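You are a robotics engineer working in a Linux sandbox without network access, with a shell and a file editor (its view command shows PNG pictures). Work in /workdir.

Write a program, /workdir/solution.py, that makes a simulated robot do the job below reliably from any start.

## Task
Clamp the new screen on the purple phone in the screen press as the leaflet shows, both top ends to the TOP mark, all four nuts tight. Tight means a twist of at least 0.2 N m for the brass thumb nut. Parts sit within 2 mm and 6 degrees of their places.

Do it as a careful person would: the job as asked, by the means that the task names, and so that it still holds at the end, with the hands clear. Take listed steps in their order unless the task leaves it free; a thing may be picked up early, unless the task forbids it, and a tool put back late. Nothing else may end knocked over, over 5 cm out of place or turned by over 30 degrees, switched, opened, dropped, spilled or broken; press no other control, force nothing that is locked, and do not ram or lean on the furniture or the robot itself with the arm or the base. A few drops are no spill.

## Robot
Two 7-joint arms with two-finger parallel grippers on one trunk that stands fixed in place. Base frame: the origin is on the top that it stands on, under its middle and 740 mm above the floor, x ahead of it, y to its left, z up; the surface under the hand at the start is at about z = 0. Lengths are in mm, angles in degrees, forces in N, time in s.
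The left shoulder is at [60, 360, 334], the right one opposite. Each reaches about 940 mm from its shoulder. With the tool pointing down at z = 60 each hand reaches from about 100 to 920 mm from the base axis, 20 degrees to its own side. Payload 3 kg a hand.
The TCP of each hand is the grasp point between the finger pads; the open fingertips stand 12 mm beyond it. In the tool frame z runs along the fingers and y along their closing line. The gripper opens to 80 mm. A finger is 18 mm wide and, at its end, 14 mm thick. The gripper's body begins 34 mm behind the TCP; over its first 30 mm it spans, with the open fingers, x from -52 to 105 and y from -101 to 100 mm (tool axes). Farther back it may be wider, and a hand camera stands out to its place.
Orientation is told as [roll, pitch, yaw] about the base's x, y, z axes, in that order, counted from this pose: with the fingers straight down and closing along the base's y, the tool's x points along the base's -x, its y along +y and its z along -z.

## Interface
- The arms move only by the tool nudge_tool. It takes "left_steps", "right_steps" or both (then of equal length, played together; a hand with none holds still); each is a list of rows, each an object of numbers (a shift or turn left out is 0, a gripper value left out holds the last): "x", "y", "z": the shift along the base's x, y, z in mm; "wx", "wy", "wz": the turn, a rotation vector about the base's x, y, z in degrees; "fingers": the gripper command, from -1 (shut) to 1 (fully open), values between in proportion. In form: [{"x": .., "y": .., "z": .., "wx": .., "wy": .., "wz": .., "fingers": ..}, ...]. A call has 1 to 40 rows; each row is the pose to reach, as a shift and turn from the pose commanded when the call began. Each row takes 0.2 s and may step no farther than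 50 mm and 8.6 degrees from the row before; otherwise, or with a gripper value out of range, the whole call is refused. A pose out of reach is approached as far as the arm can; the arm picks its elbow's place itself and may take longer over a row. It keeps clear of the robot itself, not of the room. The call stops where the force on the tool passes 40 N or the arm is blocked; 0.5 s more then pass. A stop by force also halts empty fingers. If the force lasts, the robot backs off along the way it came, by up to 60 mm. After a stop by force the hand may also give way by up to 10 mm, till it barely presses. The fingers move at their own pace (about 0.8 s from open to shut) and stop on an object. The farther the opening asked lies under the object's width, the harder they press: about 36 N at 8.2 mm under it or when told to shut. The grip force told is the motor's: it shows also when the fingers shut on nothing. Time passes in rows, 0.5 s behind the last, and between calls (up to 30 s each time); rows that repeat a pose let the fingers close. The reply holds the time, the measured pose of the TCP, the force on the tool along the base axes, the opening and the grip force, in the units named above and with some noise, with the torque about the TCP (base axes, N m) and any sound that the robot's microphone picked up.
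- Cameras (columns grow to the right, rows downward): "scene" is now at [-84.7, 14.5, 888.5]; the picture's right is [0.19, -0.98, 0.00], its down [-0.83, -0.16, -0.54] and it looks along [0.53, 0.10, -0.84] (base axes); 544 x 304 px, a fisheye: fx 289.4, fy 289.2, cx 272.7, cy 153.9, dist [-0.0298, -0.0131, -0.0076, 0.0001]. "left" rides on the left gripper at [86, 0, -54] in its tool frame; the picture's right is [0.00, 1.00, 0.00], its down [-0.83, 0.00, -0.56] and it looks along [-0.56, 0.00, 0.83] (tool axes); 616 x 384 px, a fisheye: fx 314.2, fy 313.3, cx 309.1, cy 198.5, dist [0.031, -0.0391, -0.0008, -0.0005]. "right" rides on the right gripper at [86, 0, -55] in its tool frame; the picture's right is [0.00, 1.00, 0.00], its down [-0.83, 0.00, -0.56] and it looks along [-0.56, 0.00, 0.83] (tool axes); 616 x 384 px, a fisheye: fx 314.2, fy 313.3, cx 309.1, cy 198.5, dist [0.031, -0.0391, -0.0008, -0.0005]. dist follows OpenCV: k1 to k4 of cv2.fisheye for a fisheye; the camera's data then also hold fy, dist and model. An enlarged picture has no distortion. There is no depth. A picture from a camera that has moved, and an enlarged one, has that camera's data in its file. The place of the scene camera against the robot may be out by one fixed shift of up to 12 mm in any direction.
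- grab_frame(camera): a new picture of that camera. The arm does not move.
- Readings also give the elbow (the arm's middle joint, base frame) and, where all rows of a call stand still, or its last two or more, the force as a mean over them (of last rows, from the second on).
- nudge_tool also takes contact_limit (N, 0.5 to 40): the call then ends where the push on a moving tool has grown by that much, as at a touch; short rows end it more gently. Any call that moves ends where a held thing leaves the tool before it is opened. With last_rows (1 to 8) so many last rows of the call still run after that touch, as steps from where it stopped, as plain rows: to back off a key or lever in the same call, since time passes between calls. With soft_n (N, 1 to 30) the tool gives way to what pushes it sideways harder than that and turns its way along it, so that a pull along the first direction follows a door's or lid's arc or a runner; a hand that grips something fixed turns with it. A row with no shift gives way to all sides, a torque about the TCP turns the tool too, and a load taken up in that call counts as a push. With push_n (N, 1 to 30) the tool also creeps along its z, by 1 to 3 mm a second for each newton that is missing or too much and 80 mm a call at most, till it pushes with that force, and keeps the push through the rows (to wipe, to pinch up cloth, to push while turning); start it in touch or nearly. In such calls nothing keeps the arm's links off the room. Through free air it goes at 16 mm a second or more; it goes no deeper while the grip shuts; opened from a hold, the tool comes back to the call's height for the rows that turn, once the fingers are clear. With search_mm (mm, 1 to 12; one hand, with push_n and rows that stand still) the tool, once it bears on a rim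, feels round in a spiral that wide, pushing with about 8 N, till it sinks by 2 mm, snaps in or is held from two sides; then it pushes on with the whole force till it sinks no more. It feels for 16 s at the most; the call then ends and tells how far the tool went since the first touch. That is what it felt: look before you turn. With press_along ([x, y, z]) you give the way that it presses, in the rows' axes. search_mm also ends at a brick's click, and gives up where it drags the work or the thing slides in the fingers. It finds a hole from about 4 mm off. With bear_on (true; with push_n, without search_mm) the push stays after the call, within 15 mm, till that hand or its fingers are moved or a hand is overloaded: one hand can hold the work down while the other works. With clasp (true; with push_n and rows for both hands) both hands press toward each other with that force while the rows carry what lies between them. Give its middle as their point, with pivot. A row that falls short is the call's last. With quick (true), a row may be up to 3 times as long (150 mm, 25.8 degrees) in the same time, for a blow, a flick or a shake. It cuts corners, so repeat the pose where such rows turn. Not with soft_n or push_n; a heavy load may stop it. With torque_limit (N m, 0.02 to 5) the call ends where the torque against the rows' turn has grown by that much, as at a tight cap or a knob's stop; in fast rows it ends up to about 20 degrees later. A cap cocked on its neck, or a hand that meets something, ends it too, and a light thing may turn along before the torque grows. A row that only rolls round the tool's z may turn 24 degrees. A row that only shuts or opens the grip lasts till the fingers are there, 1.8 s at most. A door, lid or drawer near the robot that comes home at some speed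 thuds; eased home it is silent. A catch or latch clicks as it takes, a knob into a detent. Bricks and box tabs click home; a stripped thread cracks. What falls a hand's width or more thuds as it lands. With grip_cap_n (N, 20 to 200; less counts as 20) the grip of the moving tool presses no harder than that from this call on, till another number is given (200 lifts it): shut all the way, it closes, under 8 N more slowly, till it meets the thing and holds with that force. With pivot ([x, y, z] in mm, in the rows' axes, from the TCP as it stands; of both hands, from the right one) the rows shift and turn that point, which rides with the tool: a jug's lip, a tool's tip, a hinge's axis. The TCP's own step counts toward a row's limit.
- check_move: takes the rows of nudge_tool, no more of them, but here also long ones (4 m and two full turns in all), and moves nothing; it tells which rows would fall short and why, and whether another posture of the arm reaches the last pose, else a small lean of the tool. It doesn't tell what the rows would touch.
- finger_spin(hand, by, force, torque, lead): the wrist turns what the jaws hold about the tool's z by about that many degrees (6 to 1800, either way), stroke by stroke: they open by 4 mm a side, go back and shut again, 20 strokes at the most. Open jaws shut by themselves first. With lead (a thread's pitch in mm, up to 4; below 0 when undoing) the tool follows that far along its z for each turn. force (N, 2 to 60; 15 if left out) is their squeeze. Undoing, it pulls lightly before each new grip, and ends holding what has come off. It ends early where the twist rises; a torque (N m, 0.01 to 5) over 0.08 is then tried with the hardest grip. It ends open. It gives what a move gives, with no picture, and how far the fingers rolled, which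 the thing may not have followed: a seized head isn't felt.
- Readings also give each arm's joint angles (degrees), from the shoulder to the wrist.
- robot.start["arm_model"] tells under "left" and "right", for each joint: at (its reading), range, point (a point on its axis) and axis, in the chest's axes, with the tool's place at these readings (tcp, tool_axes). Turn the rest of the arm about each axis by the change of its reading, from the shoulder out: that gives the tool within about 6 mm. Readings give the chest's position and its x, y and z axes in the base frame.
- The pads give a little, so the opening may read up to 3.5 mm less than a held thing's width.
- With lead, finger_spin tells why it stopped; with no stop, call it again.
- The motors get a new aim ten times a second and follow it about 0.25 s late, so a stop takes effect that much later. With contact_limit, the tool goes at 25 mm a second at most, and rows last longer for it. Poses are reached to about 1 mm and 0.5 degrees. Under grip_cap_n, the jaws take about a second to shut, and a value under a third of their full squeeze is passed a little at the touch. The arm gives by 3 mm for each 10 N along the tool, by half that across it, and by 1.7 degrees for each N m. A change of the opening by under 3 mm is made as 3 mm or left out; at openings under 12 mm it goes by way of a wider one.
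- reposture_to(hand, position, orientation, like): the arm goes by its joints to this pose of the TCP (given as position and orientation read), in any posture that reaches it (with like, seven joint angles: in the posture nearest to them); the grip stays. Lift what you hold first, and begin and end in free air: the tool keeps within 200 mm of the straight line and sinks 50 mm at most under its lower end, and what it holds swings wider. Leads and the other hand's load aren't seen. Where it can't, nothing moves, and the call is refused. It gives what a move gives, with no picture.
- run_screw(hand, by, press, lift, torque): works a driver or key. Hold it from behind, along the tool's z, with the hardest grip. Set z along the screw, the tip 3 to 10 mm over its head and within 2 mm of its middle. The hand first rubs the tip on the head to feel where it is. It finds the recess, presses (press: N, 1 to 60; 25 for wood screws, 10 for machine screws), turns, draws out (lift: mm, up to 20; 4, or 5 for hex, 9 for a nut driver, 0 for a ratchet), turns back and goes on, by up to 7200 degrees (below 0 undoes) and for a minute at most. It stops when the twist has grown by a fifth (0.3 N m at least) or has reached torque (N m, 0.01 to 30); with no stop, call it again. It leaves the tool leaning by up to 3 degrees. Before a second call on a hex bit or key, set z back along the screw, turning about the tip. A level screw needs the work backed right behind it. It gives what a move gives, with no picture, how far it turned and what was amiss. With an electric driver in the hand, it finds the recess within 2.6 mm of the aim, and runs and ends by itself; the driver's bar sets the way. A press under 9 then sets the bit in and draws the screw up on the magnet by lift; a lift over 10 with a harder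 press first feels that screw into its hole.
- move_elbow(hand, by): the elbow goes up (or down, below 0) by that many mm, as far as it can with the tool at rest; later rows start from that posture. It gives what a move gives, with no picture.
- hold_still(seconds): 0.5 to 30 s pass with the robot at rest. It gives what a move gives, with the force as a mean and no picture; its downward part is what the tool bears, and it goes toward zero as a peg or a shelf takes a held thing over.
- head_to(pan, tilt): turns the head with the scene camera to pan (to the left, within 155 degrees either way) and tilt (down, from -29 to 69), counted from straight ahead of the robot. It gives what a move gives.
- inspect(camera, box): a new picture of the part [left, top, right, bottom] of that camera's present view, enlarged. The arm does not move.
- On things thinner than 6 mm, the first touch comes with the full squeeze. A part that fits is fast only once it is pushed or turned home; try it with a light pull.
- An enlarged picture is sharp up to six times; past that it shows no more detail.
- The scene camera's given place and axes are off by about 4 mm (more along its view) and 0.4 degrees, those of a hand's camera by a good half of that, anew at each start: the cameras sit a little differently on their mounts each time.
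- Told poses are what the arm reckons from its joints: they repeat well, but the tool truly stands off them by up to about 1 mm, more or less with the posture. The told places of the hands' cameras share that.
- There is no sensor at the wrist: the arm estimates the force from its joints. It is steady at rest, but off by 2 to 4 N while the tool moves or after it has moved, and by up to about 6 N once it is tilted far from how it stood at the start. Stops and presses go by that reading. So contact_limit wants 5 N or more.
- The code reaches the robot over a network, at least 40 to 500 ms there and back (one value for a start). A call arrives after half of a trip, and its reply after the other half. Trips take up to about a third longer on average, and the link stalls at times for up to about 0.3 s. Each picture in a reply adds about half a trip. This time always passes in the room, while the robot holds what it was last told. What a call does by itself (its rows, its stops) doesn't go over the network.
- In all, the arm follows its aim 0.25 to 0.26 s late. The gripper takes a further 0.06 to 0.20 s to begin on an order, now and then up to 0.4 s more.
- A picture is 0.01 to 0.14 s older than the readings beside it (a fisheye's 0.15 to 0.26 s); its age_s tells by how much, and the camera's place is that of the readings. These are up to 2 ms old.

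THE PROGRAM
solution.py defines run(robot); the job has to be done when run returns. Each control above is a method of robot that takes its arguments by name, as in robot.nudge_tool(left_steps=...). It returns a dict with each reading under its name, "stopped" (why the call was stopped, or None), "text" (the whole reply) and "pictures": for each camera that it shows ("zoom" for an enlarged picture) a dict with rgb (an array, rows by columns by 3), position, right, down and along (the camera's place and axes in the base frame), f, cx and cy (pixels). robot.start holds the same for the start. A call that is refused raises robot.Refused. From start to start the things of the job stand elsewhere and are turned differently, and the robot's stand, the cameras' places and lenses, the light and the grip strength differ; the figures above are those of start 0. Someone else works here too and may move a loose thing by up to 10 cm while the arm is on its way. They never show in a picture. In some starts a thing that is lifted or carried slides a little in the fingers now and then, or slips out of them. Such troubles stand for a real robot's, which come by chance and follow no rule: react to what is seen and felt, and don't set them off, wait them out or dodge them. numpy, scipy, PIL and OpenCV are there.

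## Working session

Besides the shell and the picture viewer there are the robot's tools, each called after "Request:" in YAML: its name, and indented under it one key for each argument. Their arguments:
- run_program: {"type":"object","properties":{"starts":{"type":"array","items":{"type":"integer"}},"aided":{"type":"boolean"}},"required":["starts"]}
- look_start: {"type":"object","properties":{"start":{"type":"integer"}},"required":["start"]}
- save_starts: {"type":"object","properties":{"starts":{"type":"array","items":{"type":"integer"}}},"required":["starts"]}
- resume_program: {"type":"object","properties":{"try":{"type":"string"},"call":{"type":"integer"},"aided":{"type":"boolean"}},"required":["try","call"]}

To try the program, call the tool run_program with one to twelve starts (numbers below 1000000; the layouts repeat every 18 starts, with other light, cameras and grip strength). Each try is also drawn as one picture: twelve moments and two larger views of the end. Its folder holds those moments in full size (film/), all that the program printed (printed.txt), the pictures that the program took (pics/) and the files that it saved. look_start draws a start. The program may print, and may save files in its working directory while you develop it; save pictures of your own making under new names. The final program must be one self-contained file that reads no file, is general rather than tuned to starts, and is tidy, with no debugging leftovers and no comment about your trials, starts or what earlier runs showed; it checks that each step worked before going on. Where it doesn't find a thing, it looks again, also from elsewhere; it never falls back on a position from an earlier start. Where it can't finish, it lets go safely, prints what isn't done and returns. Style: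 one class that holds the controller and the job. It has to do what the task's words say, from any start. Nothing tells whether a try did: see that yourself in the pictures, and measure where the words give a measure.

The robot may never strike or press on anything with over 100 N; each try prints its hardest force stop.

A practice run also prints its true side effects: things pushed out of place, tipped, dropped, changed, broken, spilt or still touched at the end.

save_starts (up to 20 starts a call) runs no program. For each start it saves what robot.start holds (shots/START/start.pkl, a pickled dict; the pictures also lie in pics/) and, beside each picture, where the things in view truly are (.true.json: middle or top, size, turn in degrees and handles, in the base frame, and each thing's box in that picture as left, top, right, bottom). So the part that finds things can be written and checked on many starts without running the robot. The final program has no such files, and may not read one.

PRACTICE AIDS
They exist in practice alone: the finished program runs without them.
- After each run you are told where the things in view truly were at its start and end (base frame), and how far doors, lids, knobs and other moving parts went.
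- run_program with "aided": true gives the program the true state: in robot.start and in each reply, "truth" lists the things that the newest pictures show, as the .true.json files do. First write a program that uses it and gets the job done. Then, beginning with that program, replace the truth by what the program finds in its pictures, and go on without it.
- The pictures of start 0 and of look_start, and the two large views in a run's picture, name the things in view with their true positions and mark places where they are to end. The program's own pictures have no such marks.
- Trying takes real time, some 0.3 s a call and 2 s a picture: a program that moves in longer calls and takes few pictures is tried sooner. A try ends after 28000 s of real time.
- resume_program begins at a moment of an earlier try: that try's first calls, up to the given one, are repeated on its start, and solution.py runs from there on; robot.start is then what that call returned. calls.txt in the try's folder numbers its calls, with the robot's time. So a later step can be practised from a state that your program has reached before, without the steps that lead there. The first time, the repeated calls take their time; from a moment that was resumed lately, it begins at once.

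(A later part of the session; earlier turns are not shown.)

```bash
cd /workdir && cat job.py
```

```text
from vis import *
# ------------------------------------------------------------------------------------ hands and arms

HANDS = {'left': 1, 'right': -1}
DOWN = turn(y=180)
TIP = 12.3  # the fingertips stand this far beyond the TCP


def tool_pose(place, yaw=0., pitch=0., roll=0.):
    return shift(*place) @ turn(z=yaw) @ turn(y=pitch) @ turn(x=roll) @ DOWN


def raised(pose, by):
    return moved(pose, UP * by)


def yaw_and_lean(pose):
    lean = unit(np.cross(-UP, pose[:3, 2])) * angle(-UP, pose[:3, 2])
    return heading(-(turn(*-lean) @ pose)[:3, 0]), lean


def grid(xs, ys, zs, radius):
    return np.array(list(itertools.product(xs, ys, zs, [radius])), float)


def hand_balls(opening):
    """The hand as small balls (x, y, z, radius) in the tool frame."""
    balls = [grid(np.linspace(-9, 9, 5), side * (opening / 2 + np.linspace(0, np.interp(z, (-22, -6), (26, 14)), 4)), [z], 2 * (z < -6))
             for side in (-1, 1) for z in (TIP, 7, 2, -3, -9, -15, -22, -29)]
    balls += [grid(np.linspace(-20, 20, 5), np.linspace(-96, 96, 21), [-39], 5),
              grid((-22, 22), np.linspace(-92, 92, 11), (-60, -90), 10),
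              grid((-47, -36), (-11, 0, 11), (-45, -60, -75), 5)]
    balls += [grid([x], (-14, 0, 14), [z], 6) for x, z in ((92, -53), (98, -60), (104, -68), (92, -75), (80, -60), (60, -75))]
    balls += [grid([x * np.cos(a)], [x * np.sin(a)], [z], 25) for a in np.arange(12) * np.pi / 6
              for x, z in ((65, -125), (30, -170), (45, -215), (30, -260))]
    return np.concatenate(balls)


def part_balls(kind, pose):
    length, width, height, _ = SIZE[kind]
    radius = min(height / 2, 5)
    balls = grid(*[np.linspace(radius - s / 2, s / 2 - radius, int(s / 8) + 2) for s in (length, width, height)], radius)
    return np.c_[apply(pose, balls[:, :3]), balls[:, 3]]


def finger_solids(pose, opening):
    return [box((-9, 9), side * (opening / 2 + np.array([0.5, out])), zs, 0, pose)
            for side in (-1, 1) for out, zs in ((14, (-6, TIP)), (24, (-34, -6)))]


def clearance(poses, balls, solids):
    """The least gap between the balls, at any of the poses, and the solids."""
    points = np.concatenate([apply(pose, balls[:, :3]) for pose in poses])
    radii, gap = np.tile(balls[:, 3], len(poses)), 15.
    for solid in solids:
        reach = np.abs(solid[0][:3, :3]) @ solid[1] + 40
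        near = (np.abs(points - place_of(solid[0])) < reach).all(1)
        if near.any():
            gap = min(gap, (distance(solid, points[near]) - radii[near]).min())
    return gap


def crowding(gap):
    """What a narrow gap adds to the cost of a plan."""
    return np.interp(gap, (0, 1.4, 3, 8), (4, 1, 0.3, 0))


# ------------------------------------------------------------------------------------------- the job

# The steps of the leaflet: each part, and the seat of its middle in the press's frame.
STEPS = ([('phone', shift(z=4)), ('screen', shift(z=9)), ('pad', shift(z=15))]
         + [('sleeve', shift(x, y, PLATE_TOP + 11)) for x, y in STUDS]
         + [('bar', shift(x, 0, PLATE_TOP + 27) @ turn(z=90)) for x in (38, -38)]
         + [('washer', shift(x, y, PLATE_TOP + 33.5)) for x, y in STUDS]
         + [('nut', shift(x, y, PLATE_TOP + 42.5)) for x, y in STUDS])
# How high over a part's underside the fingertips may end, the best first.
TIP_HEIGHT = {'phone': (1.5,), 'screen': (-0.8, 0.5), 'pad': (2, 5), 'sleeve': (11, 15), 'bar': (2, 5),
              'washer': (-1, 0.8), 'nut': (3, 7, 10.5)}
JAW_GAP = 3.5  # between each open finger and the part
STANDS, STAND_TOP = {'phone': (55, 25), 'screen': (55, 25), 'washer': (4.5, 12.5)}, 10  # what these parts are laid out on
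TABLE = (290, 0), (350, 560)  # the middle and the half sizes of the area that is searched
TRAVEL_FLOOR = 34  # no loose part stands higher


class ScreenClamping:
    """Steers the two arms and does the job. A step that fails raises RuntimeError and is tried again."""

    def __init__(self, robot):
        self.robot, self.reading = robot, dict(robot.start)
        self.lens = {name: make_camera(picture) for name, picture in robot.start['pictures'].items()}
        self.mount = {hand: inverse(self.tool(hand)) @ self.lens[hand].pose for hand in HANDS}
        self.shoulder = {hand: np.add(robot.start['chest position'], robot.start['arm_model'][hand]['point'][1])
                         for hand in HANDS}
        self.mount_error = {hand: np.eye(4) for hand in HANDS}
        self.scene_error = np.eye(4)
        self.press = self.leaflet = None
        self.press_seen_by = {}
        self.parts, self.stands = [], []
        self.hand = None  # the hand at work; the other one is parked
        self.held = self.grasp = None  # the part in it, and the tool's pose in that part's frame

    # -------------------------------------------------------------------------------------- controls

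    def call(self, control, **arguments):
        reply = getattr(self.robot, control)(**arguments)
        self.reading.update(reply)
        return reply

    def tool(self, hand=None):
        hand = hand or self.hand
        roll, pitch, yaw = self.reading[hand + '_orientation']
        return tool_pose(self.reading[hand + '_position'], yaw, pitch, roll)

    def opening(self):
        return self.reading[self.hand + '_grip_width']

    def rows(self, poses, **extra):
        start = self.tool()
        steps = [np.r_[place_of(pose) - place_of(start), rotation_between(start, pose)] for pose in poses]
        return {self.hand + '_steps': [dict(zip(('x', 'y', 'z', 'wx', 'wy', 'wz'), map(float, step)), **extra) for step in steps]}

    def follow(self, poses, **options):
        """Moves the tool through the poses; returns why it was stopped, if it was."""
        return self.call('nudge_tool', **self.rows(poses), **options)['stopped']

    def set_fingers(self, opening, **options):
        self.call('nudge_tool', **{self.hand + '_steps': [{'fingers': min(opening / 40 - 1, 1.)}]}, **options)

    def zoom(self, name, place, radius):
        """An enlarged picture round a place."""
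        lens = self.lens[name] if name == 'scene' else posed(self.lens[name], self.tool(name) @ self.mount[name])
        size = np.array(lens.image.shape[1::-1])
        half = min(radius * lens.focus[0] / np.linalg.norm(place - place_of(lens.pose)), size[1] / 2)
        middle = np.clip(project(lens, place), half, size - half)
        camera = make_camera(self.call('inspect', camera=name, box=[int(v) for v in (*middle - half, *middle + half)])['pictures']['zoom'])
        return posed(camera, self.scene_error @ camera.pose if name == 'scene' else camera.pose @ self.mount_error[name])

    # ---------------------------------------------------------------------------- the room, as known

    def floor_at(self, place):
        return MAT_TOP if distance(mat_solid(self.press), np.r_[place[:2], 1.5]) < 0 else 0

    def things(self, without=None):
        """The solids that stand on the table, apart from the robot."""
        solids = [] if self.leaflet is None else [leaflet_solid(self.leaflet)]
        if self.press is not None:
            solids += press_solids(self.press)
        return solids + [part_solid(part.kind, part.pose) for part in self.parts if part is not without and part is not self.held]

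    def obstacles(self, without=None):
        solids = self.things(without) + self.stands + ROBOT_FEET + ROBOT_UPRIGHTS + [box((-300, 900), (-900, 900), (-200, 0))]
        return solids if self.press is None else solids + [mat_solid(self.press), *peg_solids(self.press)]

    def floors(self, kind, place):
        """The heights on which a part near a place may rest."""
        heights = {self.floor_at(place)} | ({STAND_TOP} if kind in STANDS else set())
        for solid in press_solids(self.press)[:1] + [part_solid(part.kind, part.pose) for part in self.parts if part.seated]:
            if distance(solid, np.r_[place[:2], solid[0][2, 3]]) < 20:
                heights.add(round(solid[0][2, 3] + solid[1][2]))
        return sorted(heights)

    # --------------------------------------------------------------------------------------- motion

    def arm_bearing(self, hand, pose):
        """The direction in which the arm points, and the yaw of the tool counted on from the middle of the wrist's range."""
        bearing = heading(apply(pose, (0, 0, -207)) - self.shoulder[hand])
        middle = bearing - 45 * HANDS[hand]
        return bearing, middle, wrap(yaw_and_lean(pose)[0] - middle)

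    def strain(self, hand, pose):
        """How near its limits the arm is in a pose: 0 at ease, 1 and over beyond them."""
        bearing, _, twist = self.arm_bearing(hand, pose)
        outward = np.cross(np.cross(pose[:3, 2], turn(z=bearing)[:3, 0]), pose[:3, 2])
        wrist = apply(pose, (0, 0, -207)) - 88 * unit(outward) - self.shoulder[hand]
        span = np.clip(np.linalg.norm(wrist), 70, 719)
        strains = [(abs(twist) - 100) / 55, (span - 640) / 76, (300 - span) / (60 if hand == 'left' else 110)]
        if hand == 'left':  # its elbow swings out toward the wall where the upper arm leans back
            lean = angle(wrist, UP) - np.degrees(np.arccos(np.clip((span ** 2 - 47600) / (653 * span), -1, 1))) - 14.6
            strains.append(316 * np.sin(np.radians(lean)) * np.sin(np.radians(bearing)) / 45)
        return max(0, *strains)

    def between(self, start, goal, step=40, twist=8):
        """The poses on the straight way, turning as the wrist's range allows."""
        ends = [np.r_[place_of(pose), sum(self.arm_bearing(self.hand, pose)[1:]), yaw_and_lean(pose)[1]] for pose in (start, goal)]
        way = ends[1] - ends[0]
        count = int(max(np.linalg.norm(way[:3]) / step, np.hypot(way[3], np.linalg.norm(way[4:]) * 1.1) / twist)) + 1
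        return [shift(*p[:3]) @ turn(*p[4:]) @ turn(z=p[3]) @ DOWN for p in np.linspace(*ends, count + 1)[1:]]

    def in_reach(self, poses):
        """Asks the robot whether the arm can follow the poses."""
        picked = [poses[i] for i in np.unique(np.linspace(0, len(poses) - 1, 40).round().astype(int))]
        return self.hand + ' hand would fall short' not in self.robot.check_move(**self.rows(picked))

    def routes(self, goal):
        """Ways to the goal that keep clear of everything known, the simplest first."""
        start, solids = self.tool(), self.obstacles() + [box((-300, 900), (-900, 900), (0, TRAVEL_FLOOR))]
        balls = hand_balls(self.opening())
        if self.held:
            balls = np.concatenate([balls, part_balls(self.held.kind, inverse(self.grasp))])
        hub = np.array([390, -40 * HANDS[self.hand], 160])
        stops = [start, raised(start, max(130 - start[2, 3], 1)), moved(start, hub - place_of(start)),
                 moved(goal, hub - place_of(goal)), raised(goal, max(130 - goal[2, 3], 1)), goal]
        margin = min(8, *[clearance([pose], balls, solids) - 1 for pose in (start, goal)])
        limit = max(1, self.strain(self.hand, start) + 0.05)

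        @functools.cache
        def leg(i, j):
            poses = self.between(stops[i], stops[j], 15, 6)
            return max(self.strain(self.hand, pose) for pose in poses) < limit and clearance(poses, balls, solids) >= margin

        for count in range(5):
            for vias in itertools.combinations(range(1, 5), count):
                legs = list(zip((0, *vias), (*vias, 5)))
                if all(leg(*ends) for ends in legs):
                    yield [pose for i, j in legs for pose in self.between(stops[i], stops[j])]

    def play(self, poses):
        for first in range(0, len(poses), 20):
            rest = [poses[-1]] * 2 * (first + 20 >= len(poses))
            stopped = self.follow(poses[first:first + 20] + rest)
            if stopped:
                raise RuntimeError('a move was ' + stopped)
        if np.linalg.norm(place_of(self.tool()) - place_of(poses[-1])) > 6:
            raise RuntimeError('the arm fell short')

    def travel(self, goal):
        for poses in itertools.islice(self.routes(goal), 6):
            if self.in_reach(poses):
                return self.play(poses)
        raise RuntimeError('there is no free way for the %s hand' % self.hand)

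    def glide(self, goal, step=20):
        self.play(self.between(self.tool(), goal, step))

    def feel_down(self, goal, step=2., force=8):
        """Goes slowly to the goal, unless something is touched; returns the height that is left."""
        self.follow(self.between(self.tool(), goal, step)[:40], contact_limit=force)
        return self.tool()[2, 3] - goal[2, 3]

    def gate(self):
        """The pose through which the hand leaves and enters its parking place."""
        return tool_pose((460, self.shoulder[self.hand][1], 270))

    def park(self):
        if self.hand:
            self.travel(self.gate())
            self.glide(moved(self.gate(), (-80, 15 * HANDS[self.hand], 270)), 45)
            self.hand = None

    def use(self, hand):
        if hand != self.hand:
            self.park()
            self.hand = hand
            self.glide(self.gate(), 45)

    # --------------------------------------------------------------------------------------- seeing

    def overview(self, pan):
        """Pictures of the whole table from the head."""
        self.park()
        self.call('head_to', pan=pan, tilt=66)
        self.lens['scene'] = make_camera(self.call('grab_frame', camera='scene')['pictures']['scene'])
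        return [self.zoom('scene', np.array([290, y, 0]), 275) for y in (0, 260, -260)]

    def get_bearings(self):
        """Finds the press, the leaflet and the parts."""
        for self.hand in sorted(HANDS, key=lambda hand: -abs(self.tool(hand)[1, 3])):
            self.park()
        for pan in (0, 15, -15):
            cameras = self.overview(pan)
            found = [hit for camera in cameras for hit in detect(camera, 'press', TABLE[0], TABLE[1], (20, 20, 20, .5, .5, 5), None)]
            leaflet, score = locate(self.lens['scene'], 'leaflet', [shift(500) @ turn(z=yaw) for yaw in range(-12, 13, 3)],
                                    220, (20, 20, 1, .5, .5, 5))
            if found and score > SEEN:
                break
        else:
            raise RuntimeError('the press or the leaflet is not to be seen')
        press = levelled(max(found, key=lambda hit: hit[1])[0])
        self.leaflet, self.press = leaflet, press @ turn(z=180 * (press[1, 0] > 0))
        seen = self.press
        self.calibrate('right')
        self.press = self.press_seen_by['right']
        self.scene_error = self.press @ inverse(seen)
        cameras = [posed(camera, self.scene_error @ camera.pose) for camera in cameras]
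        self.leaflet = fit(cameras, 'leaflet', moved(self.scene_error @ leaflet, -UP * self.scene_error[2, 3]), 8, (20, 20, .5, .3, .3, 5))[0]
        for camera in cameras:
            self.take_stock(camera, *TABLE)

    def calibrate(self, hand):
        """Looks at the press from three sides, to measure it and how the hand's camera really sits."""
        self.use(hand)
        cameras, presses = [], []
        for twist in (-85, 0, 85):
            pose = tool_pose(place_of(self.press) + (0, 0, 125))
            self.travel(moved(pose, rotation=UP * (self.arm_bearing(hand, pose)[1] + twist)))
            camera = self.zoom(hand, place_of(self.press), 115)
            guesses = [shift(*self.press[:2, 3], BED_TOP + z) @ turn(z=heading(self.press[:3, 0]) + yaw)
                       for z in (-5, 0, 5) for yaw in (-2, 0, 2)]
            press, score = locate(camera, 'press', guesses, 25, (10, 10, 10, 2, 2, 3), self.things()[-len(self.parts):] if self.parts else ())
            if score > SEEN:
                cameras.append(camera)
                presses.append(press)
        if len(cameras) < 2:
            raise RuntimeError('the %s hand does not see the press' % hand)
        self.mount_error[hand], self.press_seen_by[hand] = hand_eye(cameras, presses)

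    def take_stock(self, camera, centre, half):
        """Brings the list of loose parts up to date from a picture; returns those that it shows."""
        near, shown = np.linalg.norm(place_of(camera.pose) - place_of(self.press)) < 700, []
        occluders = [leaflet_solid(self.leaflet), *ROBOT_FEET, *press_solids(self.press)[1:],
                     *[part_solid(part.kind, part.pose) for part in self.parts if part.seated]]
        for kind in ('phone', 'screen', 'pad', 'bar', 'nut', 'sleeve', 'washer'):
            wanted = sum(k == kind for k, _ in STEPS) - sum(part.kind == kind and part.seated for part in self.parts)
            if not wanted:
                continue
            hiding = occluders + press_solids(self.press)[:1] * (kind == 'screen' and not any(part.seated for part in self.parts))
            spread = (10, 10, 3, 6, 6, 5) if near else (10, 10, 2, 1, 1, 5)
            for pose, score in detect(camera, kind, centre, half, spread, functools.partial(self.floors, kind), hiding):
                occluders.append(part_solid(kind, pose))
                pose = at_rest(camera, kind, pose, self.floors(kind, place_of(pose)), near)
                if near and kind in STANDS and abs(height_span(kind, pose)[0] - STAND_TOP) < 0.1:
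                    (x, y), foot = STANDS[kind], moved(self.press, (*(pose - self.press)[:2, 3], -BED_TOP))
                    self.stands = [stand for stand in self.stands if np.linalg.norm((stand[0] - pose)[:2, 3]) > 15]
                    self.stands.append(box((-x, x), (-y, y), (0, STAND_TOP), 0, foot))
                part = SimpleNamespace(kind=kind, pose=pose, score=score + near, seated=False)
                twins = [other for other in self.loose(kind) if np.linalg.norm((other.pose - pose)[:2, 3]) < 13]
                if near or all(other.score < score for other in twins):
                    self.parts = [other for other in self.parts if all(other is not twin for twin in twins)] + [part]
                    shown.append(part)
            for part in sorted(self.loose(kind), key=lambda part: -part.score)[wanted:]:
                self.forget(part)
        return shown

    def loose(self, kind):
        return [part for part in self.parts if part.kind == kind and not part.seated]

    def forget(self, part):
        self.parts = [other for other in self.parts if other is not part]

    def viewpoints(self, hand, place, height, like=None):
        """Poses from which a hand's camera looks at a place, the easiest first."""
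        found = []
        for yaw, (pitch, roll) in itertools.product(range(0, 360, 15), ((0, 0), (20, 0), (-20, 0), (0, 20), (0, -20), (40, 0))):
            pose = tool_pose(place, yaw, pitch, roll) @ shift(z=-height)
            strain = self.strain(hand, pose)
            if strain < 1:
                away = 0 if like is None else np.linalg.norm(rotation_between(like, pose)) / 90
                found.append((strain ** 2 + away + np.hypot(pitch, roll) / 30, pose))
        balls, solids = hand_balls(80), self.obstacles()
        return (pose for _, pose in sorted(found, key=lambda item: item[0]) if clearance([pose], balls, solids) > 8)

    def look_at(self, place, height, radius, like=None):
        """A picture of a place by the hand at work."""
        for pose in itertools.islice(self.viewpoints(self.hand, place, height, like), 0, 24, 3):
            for poses in itertools.islice(self.routes(pose), 3):
                if self.in_reach(poses):
                    self.play(poses)
                    return self.zoom(self.hand, place, radius)
        raise RuntimeError('the %s hand finds no place to look from' % self.hand)

    def examine(self, part, like):
        """Looks closely at a loose part and its neighbours; returns the part as it lies now."""
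        radius = 60 if part.kind in ROUND else 90
        self.set_fingers(80)
        camera = self.look_at(place_of(part.pose), 95 if part.kind in ROUND else 120, radius, like)
        self.forget(part)
        shown = [other for other in self.take_stock(camera, place_of(part.pose), 1.3 * radius) if other.kind == part.kind]
        away = [np.linalg.norm((other.pose - part.pose)[:3, 3]) for other in shown]
        if min(away, default=np.inf) > 25:
            raise RuntimeError('the %s is not where it was' % part.kind)
        return shown[int(np.argmin(away))]

    def search(self, kind):
        """Looks for a kind of part from the head, and then from the hands, spot by spot."""
        for pan in (0, -25, 25):
            for camera in self.overview(pan):
                self.take_stock(camera, *TABLE)
            if self.loose(kind):
                return
        raise RuntimeError('no %s is to be found' % kind)

    # ------------------------------------------------------------------------------------- planning

    def best_grip(self, part, options):
        """The cheapest of the options (cost, grasp, where the part may be put) that a hand has room and reach for."""
        balls, solids = hand_balls(SIZE[part.kind][1] + 2 * JAW_GAP), self.obstacles(part)
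        ranked = []
        for hand, (cost, grasp, targets) in itertools.product(HANDS, options):
            strain = max(self.strain(hand, raised(part.pose @ grasp, z)) for z in (0, 45))
            if strain < 1:
                ranked.append((cost + strain ** 2 + 0.4 * (hand != self.hand) + 0.4 * (hand not in self.press_seen_by), hand, grasp, targets))
        best = None
        for cost, hand, grasp, targets in sorted(ranked, key=lambda item: item[0]):
            if best and cost >= best.cost:
                break
            gap = clearance([raised(part.pose @ grasp, z) for z in (0, 15, 40)], balls, solids)
            if gap < 0.4:
                continue
            cost += crowding(gap)
            strains = [max(self.strain(hand, raised(target @ grasp, z)) for z in (0, 70)) for target in targets]
            for strain, target in sorted(zip(strains, targets), key=lambda item: item[0]):
                if strain >= 1 or best and cost + strain ** 2 >= best.cost:
                    break
                gap = clearance([raised(target @ grasp, z) for z in (1.5, 15, 40)], balls, solids)
                total = cost + strain ** 2 + crowding(gap)
                if gap >= 0.4 and (not best or total < best.cost):
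                    best = SimpleNamespace(cost=total, part=part, hand=hand, grasp=grasp, target=target)
        return best

    def direct_plan(self, part, seat):
        """A grasp with which the part can go straight to its seat."""
        kind, options = part.kind, []
        targets = [self.press @ seat @ turn(z=yaw) for yaw in range(0, 360, {'phone': 360, 'screen': 360}.get(kind, 30 if kind in ROUND else 180))]
        for (rank, height), yaw, pitch, along in itertools.product(
                enumerate(TIP_HEIGHT[kind]), range(0, 360, 15 if kind in ROUND else 180),
                (0, 15, -15, 30) if kind in ('sleeve', 'bar', 'pad') else (0,), (0, 20, -20, 38, -38) if kind == 'bar' else (0,)):
            z = height - SIZE[kind][2] / 2 + TIP * np.cos(np.radians(pitch)) + 9 * np.sin(np.radians(abs(pitch)))
            options.append((0.8 * rank + abs(pitch) / 15 + abs(along) / 30, tool_pose((along, 0, z), yaw, pitch), targets))
        return self.best_grip(part, options)

    # ------------------------------------------------------------------------------------- handling

    def pick(self, plan):
        part, pose = plan.part, plan.part.pose @ plan.grasp
        width = SIZE[part.kind][1]
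        self.set_fingers(width + 2 * JAW_GAP)
        top = max(height_span(part.kind, part.pose)[1] + 6, TRAVEL_FLOOR) + TIP + 3 - pose[2, 3]
        self.travel(raised(pose, top + 8))
        self.glide(raised(pose, top))
        if self.feel_down(raised(pose, 5), 2.5) > 2 or self.feel_down(pose, 1.5) > 2:
            self.glide(raised(self.tool(), 40))
            raise RuntimeError('a finger met something beside the ' + part.kind)
        self.set_fingers(0, grip_cap_n=22 if part.kind in ('screen', 'pad') else 200)
        self.held, self.grasp = part, inverse(part.pose) @ self.tool()
        self.glide(raised(self.tool(), top + 10), 10)
        self.check_grip()

    def check_grip(self):
        if not -5 < self.opening() - SIZE[self.held.kind][1] < 2:
            raise RuntimeError('the %s is not in the fingers' % self.held.kind)

    def sight_in_hand(self, camera):
        """Measures how the held part sits in the fingers."""
        kind, frame = self.held.kind, self.tool() @ DOWN
        camera, fingers = posed(camera, inverse(frame) @ camera.pose), finger_solids(DOWN, self.opening())
        expected, spread = DOWN @ inverse(self.grasp), (4, 2, 3, 1, 6, 1)
        poses = [moved(expected, UP * z, (0, pitch, 0)) for z in (0, -3, 3) for pitch in (0, -4, 4, -9, 9, -16, 16)]
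        pose, score = max(fit([camera], kind, expected, 2, spread, fingers), locate(camera, kind, poses, 12, spread, fingers),
                          key=lambda result: result[1])
        if score < SEEN:
            raise RuntimeError('the %s is not to be seen in the fingers' % kind)
        self.grasp = inverse(pose) @ DOWN

    def sight_press(self, camera):
        """The press, as this picture shows it."""
        hiding = finger_solids(self.tool(), self.opening()) + [part_solid(part.kind, part.pose) for part in self.parts if part.seated]
        if self.held:
            hiding.append(part_solid(self.held.kind, self.tool() @ inverse(self.grasp)))
        press, score = fit([camera], 'press', self.press_seen_by[self.hand], 2.5, (1.5, 1.5, 1, .2, .2, .4), hiding)
        return press if score > 0.4 else self.press_seen_by[self.hand]

    def settle(self, goal):
        """Comes down on a pose till it is met closely: the joints stick over very short moves."""
        aim = goal
        for _ in range(5):
            self.follow([raised(aim, 5), raised(aim, 5), raised(aim, 2.5), aim, aim])
            miss, twist = place_of(goal) - place_of(self.tool()), rotation_between(self.tool(), goal)
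            if np.linalg.norm(miss[:2]) + np.radians(abs(twist[2])) * SIZE[self.held.kind][0] / 2 < 0.35:
                return
            aim = moved(aim, 0.7 * miss, 0.7 * twist)

    def seat_part(self, seat):
        """Lowers the held part to its seat."""
        kind = self.held.kind
        underside = seat[2, 3] - SIZE[kind][2] / 2
        entry = max((STUD_TOP if kind in BORE else GUIDE_TOP) - underside, 0)
        self.travel(raised(self.press_seen_by[self.hand] @ seat @ self.grasp, STUD_TOP + 12 - underside))
        for attempt in range(4):
            self.glide(raised(self.press_seen_by[self.hand] @ seat @ self.grasp, entry + 12), 10)
            self.check_grip()
            camera = self.zoom(self.hand, apply(self.tool(), (0, 0, 25)), 110)
            self.sight_in_hand(camera if kind not in ROUND else self.zoom(self.hand, apply(self.tool(), (0, 0, 10)), 30))
            goal = self.sight_press(camera) @ seat @ self.grasp
            self.settle(raised(goal, entry + 2.5))
            if kind == 'nut':
                return
            gap = max(1, 2 - TIP_HEIGHT[kind][0])
            if self.feel_down(raised(goal, gap), 1.5) < 1.5:
                return
        raise RuntimeError('the %s does not go down to its seat' % kind)

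    def let_go(self):
        self.set_fingers(self.opening() + 2 * JAW_GAP + 2)
        self.held.pose = self.tool() @ inverse(self.grasp)
        self.held = None
        self.glide(raised(self.tool(), max(95 - self.tool()[2, 3], 25)), 8)

    def confirm(self, part, seat):
        """Checks that a part sits in its seat."""
        target = self.press_seen_by[self.hand] @ seat
        self.set_fingers(80)
        camera = self.look_at(place_of(target), 85 if part.kind in ROUND else 115, 50 if part.kind in ROUND else 110, self.tool())
        hiding = press_solids(self.press)[1:] + [part_solid(other.kind, other.pose) for other in self.parts if other.seated]
        pose, score = fit([camera], part.kind, target, 3, (3, 3, 3, 4, 4, 4), hiding)
        error = inverse(target) @ pose
        if score < SEEN or np.linalg.norm(error[:2, 3]) > 2.5 or abs(error[2, 3]) > 3.5 or angle(error[:3, 2], UP) > 5:
            raise RuntimeError('the %s does not sit in its place' % part.kind)
        part.pose, part.seated = self.press @ seat, True

    def install(self, kind, seat):
        if not self.loose(kind):
            self.search(kind)
        plans = [self.direct_plan(part, seat) for part in self.loose(kind)]
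        plan = min(filter(None, plans), key=lambda plan: plan.cost)
        if plan.hand not in self.press_seen_by:
            self.calibrate(plan.hand)
        self.use(plan.hand)
        part = self.examine(plan.part, plan.part.pose @ plan.grasp)
        plan = self.direct_plan(part, seat)
        self.pick(plan)
        seat = inverse(self.press) @ plan.target
        self.seat_part(seat)
        if kind == 'nut':
            return
        self.let_go()
        self.confirm(part, seat)

    def run(self):
        self.get_bearings()
        for kind, seat in STEPS:
            self.install(kind, seat)
        self.park()


def run(robot):
    ScreenClamping(robot).run()
```

```bash
cd /workdir && cat devtail.py exp.py build.py dv.py dev.py montage.py; ls runs
```

```text
import time as _t, pickle as _pk, traceback as _tb
np.set_printoptions(suppress=True,precision=2,linewidth=200)
_LOG=open('log.txt','w')
def log(*a): print(*a,file=_LOG,flush=True)
def desc(p): return '%s yaw %.1f tilt %.1f'%(place_of(p),heading(p[:3,0]),angle(p[:3,2],UP))
def tdesc(p): y,l=yaw_and_lean(p); return '%s yaw %.1f lean %s'%(place_of(p),y,l[:2])
def err(a,b): return 'd%s r%s'%(place_of(a)-place_of(b),rotation_between(b,a))
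_N={'calls':0,'pics':0}
C=ScreenClamping
def wrapm(name,before=None,after=None):
    f=getattr(C,name)
    def g(self,*a,**k):
        if before: before(self,*a,**k)
        t=_t.process_time()
        r=f(self,*a,**k)
        if after: after(self,r,_t.process_time()-t,*a,**k)
        return r
    setattr(C,name,g)
def _call(self,r,dt,control,**k):
    _N['calls']+=1; h=self.hand
    if control in('inspect','grab_frame'):
        _N['pics']+=1; log('   #%d %s %s'%(_N['calls'],control,k)); return
    if h and h+'_position' in r:
        o={a:b for a,b in k.items() if 'steps' not in a}
        log('   #%d t%.0f %s %s %s p%s o%s F%s w%.1f g%.0f el%s q7=%.0f q4=%.0f%s'%(_N['calls'],r['time'],control,h[0],o or '',r[h+'_position'],r[h+'_orientation'],r[h+'_ft_force'],r[h+'_grip_width'],r[h+'_grasp_force'],[round(v) for v in r[h+'_elbow']],r[h+'_joint angles'][6],r[h+'_joint angles'][3],' STOP '+r['stopped'] if r['stopped'] else ''))
        extra=[l for l in r['text'].split('\n') if not l.startswith(('time','left_','right_','chest','head pan'))]
        extra=[l for l in extra if "joints allow" not in l]
        if extra: log('      TEXT',extra)
wrapm('call',after=_call)
def _reach(self,r,dt,poses):
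    _N['calls']+=1
    if not r: log('   #%d out of reach'%_N['calls'],tdesc(poses[-1]),self.robot_text)
_cm=None
def _truth(self,kind,place):
    T=[t for t in self.reading.get('truth',[]) if {'phone':'body'}.get(kind,kind) in t['name'].split()[-1]]
    if not T: return ''
    t=min(T,key=lambda t:np.linalg.norm(np.array(t['centre'])-place)); return ' TRUE %s yaw %s tilt %s'%(t['centre'],t['yaw'],t['tilt'])
wrapm('in_reach',after=_reach)
wrapm('calibrate',after=lambda s,r,dt,h:log('CAL',h,err(s.mount_error[h],np.eye(4)),desc(s.press_seen_by[h]),'%.1fs'%dt))
wrapm('take_stock',after=lambda s,r,dt,*a:log('STOCK %.1fs'%dt,*['\n     %s %s %.2f'%(p.kind,desc(p.pose),p.score)+_truth(s,p.kind,place_of(p.pose)) for p in r]))
wrapm('best_grip',after=lambda s,r,dt,p,o:log('PLAN %.1fs'%dt,p.kind,place_of(p.pose),r and '%s cost %.2f pick %s put %s'%(r.hand,r.cost,tdesc(p.pose@r.grasp),tdesc(r.target@r.grasp))))
_G={}
wrapm('sight_in_hand',before=lambda s,c:_G.update(g=s.grasp),after=lambda s,r,dt,c:log('INHAND',s.held.kind,err(DOWN@inverse(s.grasp),DOWN@inverse(_G['g'])),'now',desc(DOWN@inverse(s.grasp))))
wrapm('sight_press',after=lambda s,r,dt,c:log('PRESS',err(r,s.press_seen_by[s.hand])))
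wrapm('settle',after=lambda s,r,dt,g:log('SETTLED',err(s.tool(),g)))
wrapm('feel_down',after=lambda s,r,dt,g,*a,**k:log('FELT',err(s.tool(),g)))
_fit=fit
def fit(cams,kind,pose,reach,spread,occ=()):
    r=_fit(cams,kind,pose,reach,spread,occ)
    import sys
    who=sys._getframe(1).f_code.co_name
    if who!='locate': log('  fit',who,kind,'%.2f'%r[1],err(r[0],pose))
    return r
def _save(self,tag):
    st={k:v for k,v in vars(self).items() if k not in('robot','reading')}
    st['lens']={n:SimpleNamespace(**{**vars(c),'image':np.zeros(c.image.shape[:2]+(0,))}) for n,c in self.lens.items()}
    _pk.dump(st,open('state_%d.pkl'%_N['calls'],'wb')); log('=====',tag,'call',_N['calls'])
wrapm('install',before=lambda s,k,seat:_save(s,k+' %s'%seat[:2,3]))
class _Robot:
    def __init__(s,r): s._r=r; s.start=r.start; s.Refused=r.Refused
    def __getattr__(s,n):
        f=getattr(s._r,n)
        if n!='check_move': return f
        def g(**k):
            r=f(**k); C.robot_text=r['text'][:250]; return r
        return g
RESUME=None
def job(j): j.run()
def run(robot):
    robot=_Robot(robot); t0=_t.time()
    try:
        if RESUME:
            j=C.__new__(C); vars(j).update(_pk.loads(RESUME)); j.robot,j.reading=robot,dict(robot.start)
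        else: j=C(robot)
        job(j)
    except Exception:
        log(_tb.format_exc()); print(_tb.format_exc()[-400:])
    print('calls',_N,'cpu %.0f real %.0f'%(_t.process_time(),_t.time()-t0))
def job(j):
    j.get_bearings()
    for kind,seat in STEPS[:3]: j.install(kind,seat)
import sys
def body(f): return ''.join(l for l in open(f) if not l.startswith(('from geo import','from vis import')))
s=open('geo.py').read().rstrip()+'\n\n\n'+body('vis.py').rstrip()+'\n\n\n'+body('job.py')
for f in sys.argv[1:]: s+='\n\n'+open(f).read()
open('solution.py','w').write(s)
compile(s,'solution.py','exec'); print(len(s.splitlines()),'lines')
from vis import *
import dev,glob,json,time
np.set_printoptions(suppress=True,precision=2,linewidth=170)
def cam(f): return make_camera(dev.load(f))
def draw(c,items,occ=()):
    im=np.clip(c.image[...,::-1]*(110/c.image.mean()),0,255).astype(np.uint8).copy()
    for kind,pose in items:
        P,T=visible_edges(kind,pose,place_of(c.pose),occ)
        for u in project(c,apply(pose,P)):
            if abs(u).max()<5000: cv2.circle(im,tuple((u*16).astype(int)),20,(0,255,0),-1,cv2.LINE_AA,4)
    return im
def desc(p): return '%s yaw %.1f tilt %.1f'%(place_of(p),heading(p[:3,0]),angle(p[:3,2],UP))
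from base import *
import glob,json,os
def load(f):
    c=json.load(open(f[:-4]+'.json')); c['rgb']=cv2.imread(f)[...,::-1].copy()
    for k in('position','right','down','along'): c[k]=np.array(c[k])
    return c
def dataset(pat='runs/008_start*'):
    out=[]
    for d in sorted(glob.glob(pat),key=lambda s:int(s.split('start')[-1])):
        z=sorted(glob.glob(d+'/pics/*zoom.png'))
        L=[l.split(None,3) for l in open(d+'/printed.txt') if l.startswith('PIC')]
        tf=glob.glob(d+'/**/truth.json',recursive=True)
        out.append(dict(dir=d,start=int(d.split('start')[-1]),scene=z[:2],truth=json.load(open(tf[0])) if tf else None,pics=[(l[1],l[2],json.loads(l[3]),f) for l,f in zip(L,z[2:])]))
    return out
import cv2,sys,numpy as np
def montage(files,cols,out,scale=1.0,labels=None):
    ims=[]
    for i,f in enumerate(files):
        im=cv2.imread(f) if isinstance(f,str) else f
        if scale!=1: im=cv2.resize(im,None,fx=scale,fy=scale,interpolation=cv2.INTER_CUBIC if scale>1 else cv2.INTER_AREA)
        im=im.copy()
        if labels: cv2.putText(im,str(labels[i]),(5,18),0,0.6,(0,255,255),2)
        ims.append(im)
    h=max(i.shape[0] for i in ims); w=max(i.shape[1] for i in ims)
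    rows=(len(ims)+cols-1)//cols
    M=np.zeros((rows*h,cols*w,3),np.uint8)
    for k,im in enumerate(ims):
        r,c=divmod(k,cols); M[r*h:r*h+im.shape[0],c*w:c*w+im.shape[1]]=im
    cv2.imwrite(out,M)
002_start1
003_start11
004_start11
005_start11
006_start11
007_start12
008_start0
008_start1
008_start10
008_start11
008_start13
008_start14
008_start15
008_start16
008_start2
008_start5
009_start10
009_start9
010_start10
010_start9
```

```bash
cd /workdir && ls runs/010_start10 runs/010_start10/pics runs/010_start10/film; cat runs/010_start10/log.txt | cut -c1-220 | tail -90
```

```text
runs/010_start10:
calls.txt
film
film.png
log.txt
pics
printed.txt
solution.py
state_21.pkl
state_55.pkl

runs/010_start10/film:
00_0s.png
01_11s.png
02_25s.png
03_42s.png
04_54s.png
05_66s.png
06_72s.png
07_84s.png
08_98s.png
09_110s.png
10_124s.png
11_133s.png

runs/010_start10/pics:
000_left.json
000_left.png
000_right.json
000_right.png
000_scene.json
000_scene.png
009_scene.json
009_scene.png
010_zoom.json
010_zoom.png
011_zoom.json
011_zoom.png
012_zoom.json
012_zoom.png
017_zoom.json
017_zoom.png
020_zoom.json
020_zoom.png
024_zoom.json
024_zoom.png
029_zoom.json
029_zoom.png
044_zoom.json
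044_zoom.png
051_zoom.json
051_zoom.png
066_zoom.json
066_zoom.png
071_zoom.json
071_zoom.png
085_zoom.json
085_zoom.png
095_zoom.json
095_zoom.png
104_zoom.json
104_zoom.png
113_zoom.json
113_zoom.png
   #66 t94 nudge_tool r {'grip_cap_n': 22} p[359.3, 219.4, 21.2] o[0.2, 0.1, 87.8] F[-0.3, -0.3, 2.9] w63.0 g23 el[254, -147, 488] q7=-8 q4=100
   #67 t95 nudge_tool r  p[358.7, 218.9, 59.1] o[0.2, 0.1, 87.8] F[0.3, 0.7, 0.1] w63.0 g22 el[247, -159, 511] q7=-9 q4=102
   #69 t98 nudge_tool r  p[314.7, -15.4, 80.5] o[0.3, 0.0, 89.8] F[-0.8, 1.2, -0.4] w63.0 g23 el[182, -273, 624] q7=-22 q4=150
   #70 t100 nudge_tool r  p[314.1, -15.3, 50.0] o[0.3, 0.0, 89.8] F[-0.3, 0.0, -0.6] w63.0 g24 el[207, -257, 607] q7=-16 q4=148
   #71 inspect {'camera': 'right', 'box': [117, 0, 501, 384]}
  fit sight_in_hand screen 0.83 d[ 0.95 -0.6  -0.88] r[-0.33 -0.13  0.04]
INHAND screen d[ 2.44 -0.62 -1.02] r[-0.21  0.18  0.03] now [  2.32  -0.43 -11.22] yaw -179.7 tilt 0.4
  fit sight_press press 0.78 d[-0.01  0.29  0.83] r[ 0.13 -0.    0.08]
PRESS d[-0.01  0.29  0.83] r[ 0.13 -0.    0.08]
   #72 t102 nudge_tool r  p[313.4, -17.0, 44.1] o[0.2, 0.3, 89.7] F[-1.1, -1.6, 8.4] w63.0 g23 el[210, -253, 604] q7=-15 q4=148
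   #73 t103 nudge_tool r  p[314.0, -17.7, 44.0] o[0.2, -0.8, 90.1] F[-2.6, -2.9, 15.3] w63.0 g23 el[211, -255, 604] q7=-16 q4=149
   #74 t105 nudge_tool r  p[314.4, -16.5, 43.6] o[0.2, 0.0, 89.9] F[-3.7, -5.6, 26.1] w63.0 g23 el[211, -254, 604] q7=-15 q4=148
   #75 t106 nudge_tool r  p[314.5, -16.3, 43.5] o[0.2, -0.5, 89.9] F[-3.7, -4.0, 36.6] w63.0 g23 el[211, -254, 603] q7=-15 q4=148
   #76 t108 nudge_tool r  p[314.8, -16.3, 43.6] o[0.5, -0.5, 89.8] F[0.6, -2.4, 10.6] w63.0 g23 el[212, -255, 603] q7=-16 q4=148 STOP stopped in row 5 (right hand): the force on the tool passed its limit at 47 N (the rea
      TEXT ['stops so far: 1, the hardest at 47 N', 'stopped in row 5 (right hand): the force on the tool passed its limit at 47 N (the readings are from after the stop); the commanded pose is now the measured one']
SETTLED d[1.25 1.13 1.46] r[ 0.29  0.09 -0.07]
   #77 t109 nudge_tool r {'contact_limit': 8} p[314.4, -16.0, 43.7] o[0.4, -0.5, 89.9] F[-0.4, -0.2, 3.8] w63.0 g22 el[211, -254, 603] q7=-15 q4=148 STOP stopped in row 4 (right hand): the force on the tool changed by as
      TEXT ['stops so far: 1, the hardest at 47 N', "stopped in row 4 (right hand): the force on the tool changed by as much as was asked; the commanded pose now lies on the row's line, as far along as the tool got"]
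FELT d[0.85 1.43 5.36] r[ 0.29 -0.01  0.03]
   #78 t110 nudge_tool r  p[313.9, -18.3, 50.2] o[0.4, 0.0, 89.9] F[-1.0, 1.2, 0.5] w63.0 g23 el[206, -259, 608] q7=-16 q4=149
      TEXT ['stops so far: 1, the hardest at 47 N']
   #79 inspect {'camera': 'right', 'box': [117, 0, 501, 384]}
  fit sight_in_hand screen 0.91 d[-1.26 -0.05  0.18] r[ 0.03  3.06 -0.14]
INHAND screen d[-1.26 -0.05  0.18] r[ 0.03  3.06 -0.14] now [  1.06  -0.49 -11.03] yaw -179.9 tilt 3.2
  fit sight_press press 0.71 d[0.36 0.4  0.58] r[ 0.   -0.02  0.01]
PRESS d[0.36 0.4  0.58] r[ 0.   -0.02  0.01]
   #80 t112 nudge_tool r  p[314.3, -16.6, 44.1] o[0.3, -2.8, 89.8] F[1.0, -1.8, 6.3] w63.0 g23 el[213, -256, 603] q7=-16 q4=149
      TEXT ['stops so far: 1, the hardest at 47 N']
   #81 t114 nudge_tool r  p[313.9, -16.5, 43.6] o[0.7, -3.3, 90.4] F[-0.7, -4.7, 19.0] w63.0 g23 el[216, -258, 602] q7=-17 q4=150
      TEXT ['stops so far: 1, the hardest at 47 N']
   #82 t115 nudge_tool r  p[313.8, -16.4, 42.9] o[0.7, -3.1, 89.6] F[1.0, -5.3, 32.0] w63.0 g23 el[216, -257, 602] q7=-16 q4=149
      TEXT ['stops so far: 1, the hardest at 47 N']
   #83 t117 nudge_tool r  p[313.7, -15.2, 43.5] o[0.7, -3.1, 89.8] F[-0.4, 1.2, 5.4] w63.0 g22 el[215, -258, 602] q7=-16 q4=149 STOP stopped in row 5 (right hand): the force on the tool passed its limit at 47 N (the read
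      TEXT ['stops so far: 2, the hardest at 47 N', 'stopped in row 5 (right hand): the force on the tool passed its limit at 47 N (the readings are from after the stop); the commanded pose is now the measured one']
   #84 t118 nudge_tool r  p[313.7, -16.3, 43.0] o[0.5, -3.1, 89.8] F[-1.0, -0.2, 25.3] w63.0 g23 el[215, -257, 602] q7=-16 q4=149
      TEXT ['stops so far: 2, the hardest at 47 N']
SETTLED d[-0.16  0.3   1.36] r[-0.04  0.13 -0.13]
   #85 t120 nudge_tool r {'contact_limit': 8} p[313.6, -16.0, 43.7] o[0.3, -3.3, 89.8] F[-0.1, 1.0, 4.3] w63.0 g23 el[215, -257, 603] q7=-16 q4=150 STOP stopped in row 3 (right hand): the force on the tool changed by as 
      TEXT ['stops so far: 2, the hardest at 47 N', "stopped in row 3 (right hand): the force on the tool changed by as much as was asked; the commanded pose now lies on the row's line, as far along as the tool got"]
FELT d[-0.26  0.6   5.86] r[ 0.16 -0.07 -0.14]
   #86 t121 nudge_tool r  p[314.0, -19.3, 49.3] o[-0.4, -3.4, 90.3] F[-0.3, 0.9, -0.7] w63.0 g23 el[209, -260, 607] q7=-16 q4=150
      TEXT ['stops so far: 2, the hardest at 47 N']
   #87 inspect {'camera': 'right', 'box': [117, 0, 501, 384]}
  fit sight_in_hand screen 0.46 d[-1.25 -0.03  0.1 ] r[0.   2.47 0.31]
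INHAND screen d[0.26 0.18 0.42] r[0.17 4.61 0.02] now [  1.33  -0.3  -10.62] yaw -179.8 tilt 7.7
  fit sight_press press 0.76 d[0.29 0.69 0.96] r[ 0.03 -0.01 -0.  ]
PRESS d[0.29 0.69 0.96] r[ 0.03 -0.01 -0.  ]
   #88 t123 nudge_tool r  p[313.8, -17.0, 44.2] o[0.3, -7.3, 90.0] F[0.9, -1.8, 9.3] w63.0 g23 el[220, -262, 601] q7=-18 q4=151
      TEXT ['stops so far: 2, the hardest at 47 N']
   #89 t124 nudge_tool r  p[314.2, -16.9, 43.8] o[0.7, -8.1, 89.6] F[-4.7, -0.7, 27.4] w63.0 g23 el[223, -264, 600] q7=-18 q4=151
      TEXT ['stops so far: 2, the hardest at 47 N']
   #90 t126 nudge_tool r  p[314.1, -16.6, 43.6] o[0.3, -7.9, 89.8] F[-2.9, -2.5, 39.2] w63.0 g23 el[222, -262, 600] q7=-17 q4=151
      TEXT ['stops so far: 2, the hardest at 47 N']
   #91 t126 nudge_tool r  p[313.7, -15.8, 44.2] o[0.5, -7.8, 89.8] F[-1.6, -0.4, 6.5] w63.0 g23 el[221, -262, 601] q7=-18 q4=151 STOP stopped in row 2 (right hand): the force on the tool passed its limit at 46 N (the rea
      TEXT ['stops so far: 3, the hardest at 47 N', 'stopped in row 2 (right hand): the force on the tool passed its limit at 46 N (the readings are from after the stop); the commanded pose is now the measured one']
   #92 t128 nudge_tool r  p[314.2, -16.8, 43.4] o[0.6, -8.0, 89.7] F[-5.3, 6.6, 33.8] w63.0 g23 el[223, -263, 600] q7=-17 q4=151
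      TEXT ['stops so far: 3, the hardest at 47 N']
SETTLED d[0.27 0.61 2.  ] r[ 0.23  0.39 -0.12]
   #93 t129 nudge_tool r {'contact_limit': 8} p[313.4, -15.4, 44.1] o[0.7, -7.8, 89.9] F[-1.7, 0.3, 4.3] w63.0 g24 el[223, -263, 600] q7=-18 q4=151 STOP stopped in row 3 (right hand): the force on the tool passed its lim
      TEXT ['stops so far: 4, the hardest at 47 N', 'stopped in row 3 (right hand): the force on the tool passed its limit at 45 N (the readings are from after the stop); the commanded pose is now the measured one']
FELT d[-0.53  2.01  6.5 ] r[0.03 0.49 0.1 ]
   #94 t130 nudge_tool r  p[314.8, -18.9, 48.4] o[0.2, -7.9, 89.9] F[-1.6, -1.1, 1.3] w63.0 g23 el[218, -267, 604] q7=-18 q4=152
      TEXT ['stops so far: 4, the hardest at 47 N']
   #95 inspect {'camera': 'right', 'box': [117, 0, 501, 384]}
  fit sight_in_hand screen 0.43 d[-0.38 -0.23 -0.32] r[-0.34  1.02 -0.1 ]
INHAND screen d[-1.31  0.25 -0.3 ] r[-0.16  3.96  0.01] now [  0.02  -0.05 -10.91] yaw -179.9 tilt 11.7
  fit sight_press press 0.72 d[0.24 0.62 0.84] r[ 0.04 -0.03  0.03]
PRESS d[0.24 0.62 0.84] r[ 0.04 -0.03  0.03]
   #96 t132 nudge_tool r  p[314.1, -16.9, 44.9] o[0.2, -11.2, 89.7] F[-1.0, -1.3, 7.5] w63.0 g23 el[226, -265, 599] q7=-18 q4=153
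      TEXT ['stops so far: 4, the hardest at 47 N']
SETTLED d[-0.07  0.06  3.28] r[-0.54 -0.15 -0.22]
   #97 t133 nudge_tool r {'contact_limit': 8} p[314.1, -16.7, 44.8] o[0.4, -11.3, 89.7] F[-2.3, 1.0, 3.2] w63.0 g22 el[227, -266, 598] q7=-18 q4=152 STOP stopped in row 3 (right hand): the force on the tool changed by as
      TEXT ['stops so far: 4, the hardest at 47 N', "stopped in row 3 (right hand): the force on the tool changed by as much as was asked; the commanded pose now lies on the row's line, as far along as the tool got"]
FELT d[-0.07  0.26  6.98] r[-0.44  0.04 -0.18]
Traceback (most recent call last):
  File "solution.py", line 1165, in run
    job(j)
    ~~~^^^
  File "solution.py", line 1173, in job
    for kind,seat in STEPS[:3]: j.install(kind,seat)
                                ~~~~~~~~~^^^^^^^^^^^
  File "solution.py", line 1105, in g
    r=f(self,*a,**k)
  File "solution.py", line 1074, in install
    self.seat_part(seat)
    ~~~~~~~~~~~~~~^^^^^^
  File "solution.py", line 1042, in seat_part
    raise RuntimeError('the %s does not go down to its seat' % kind)
RuntimeError: the screen does not go down to its seat
```

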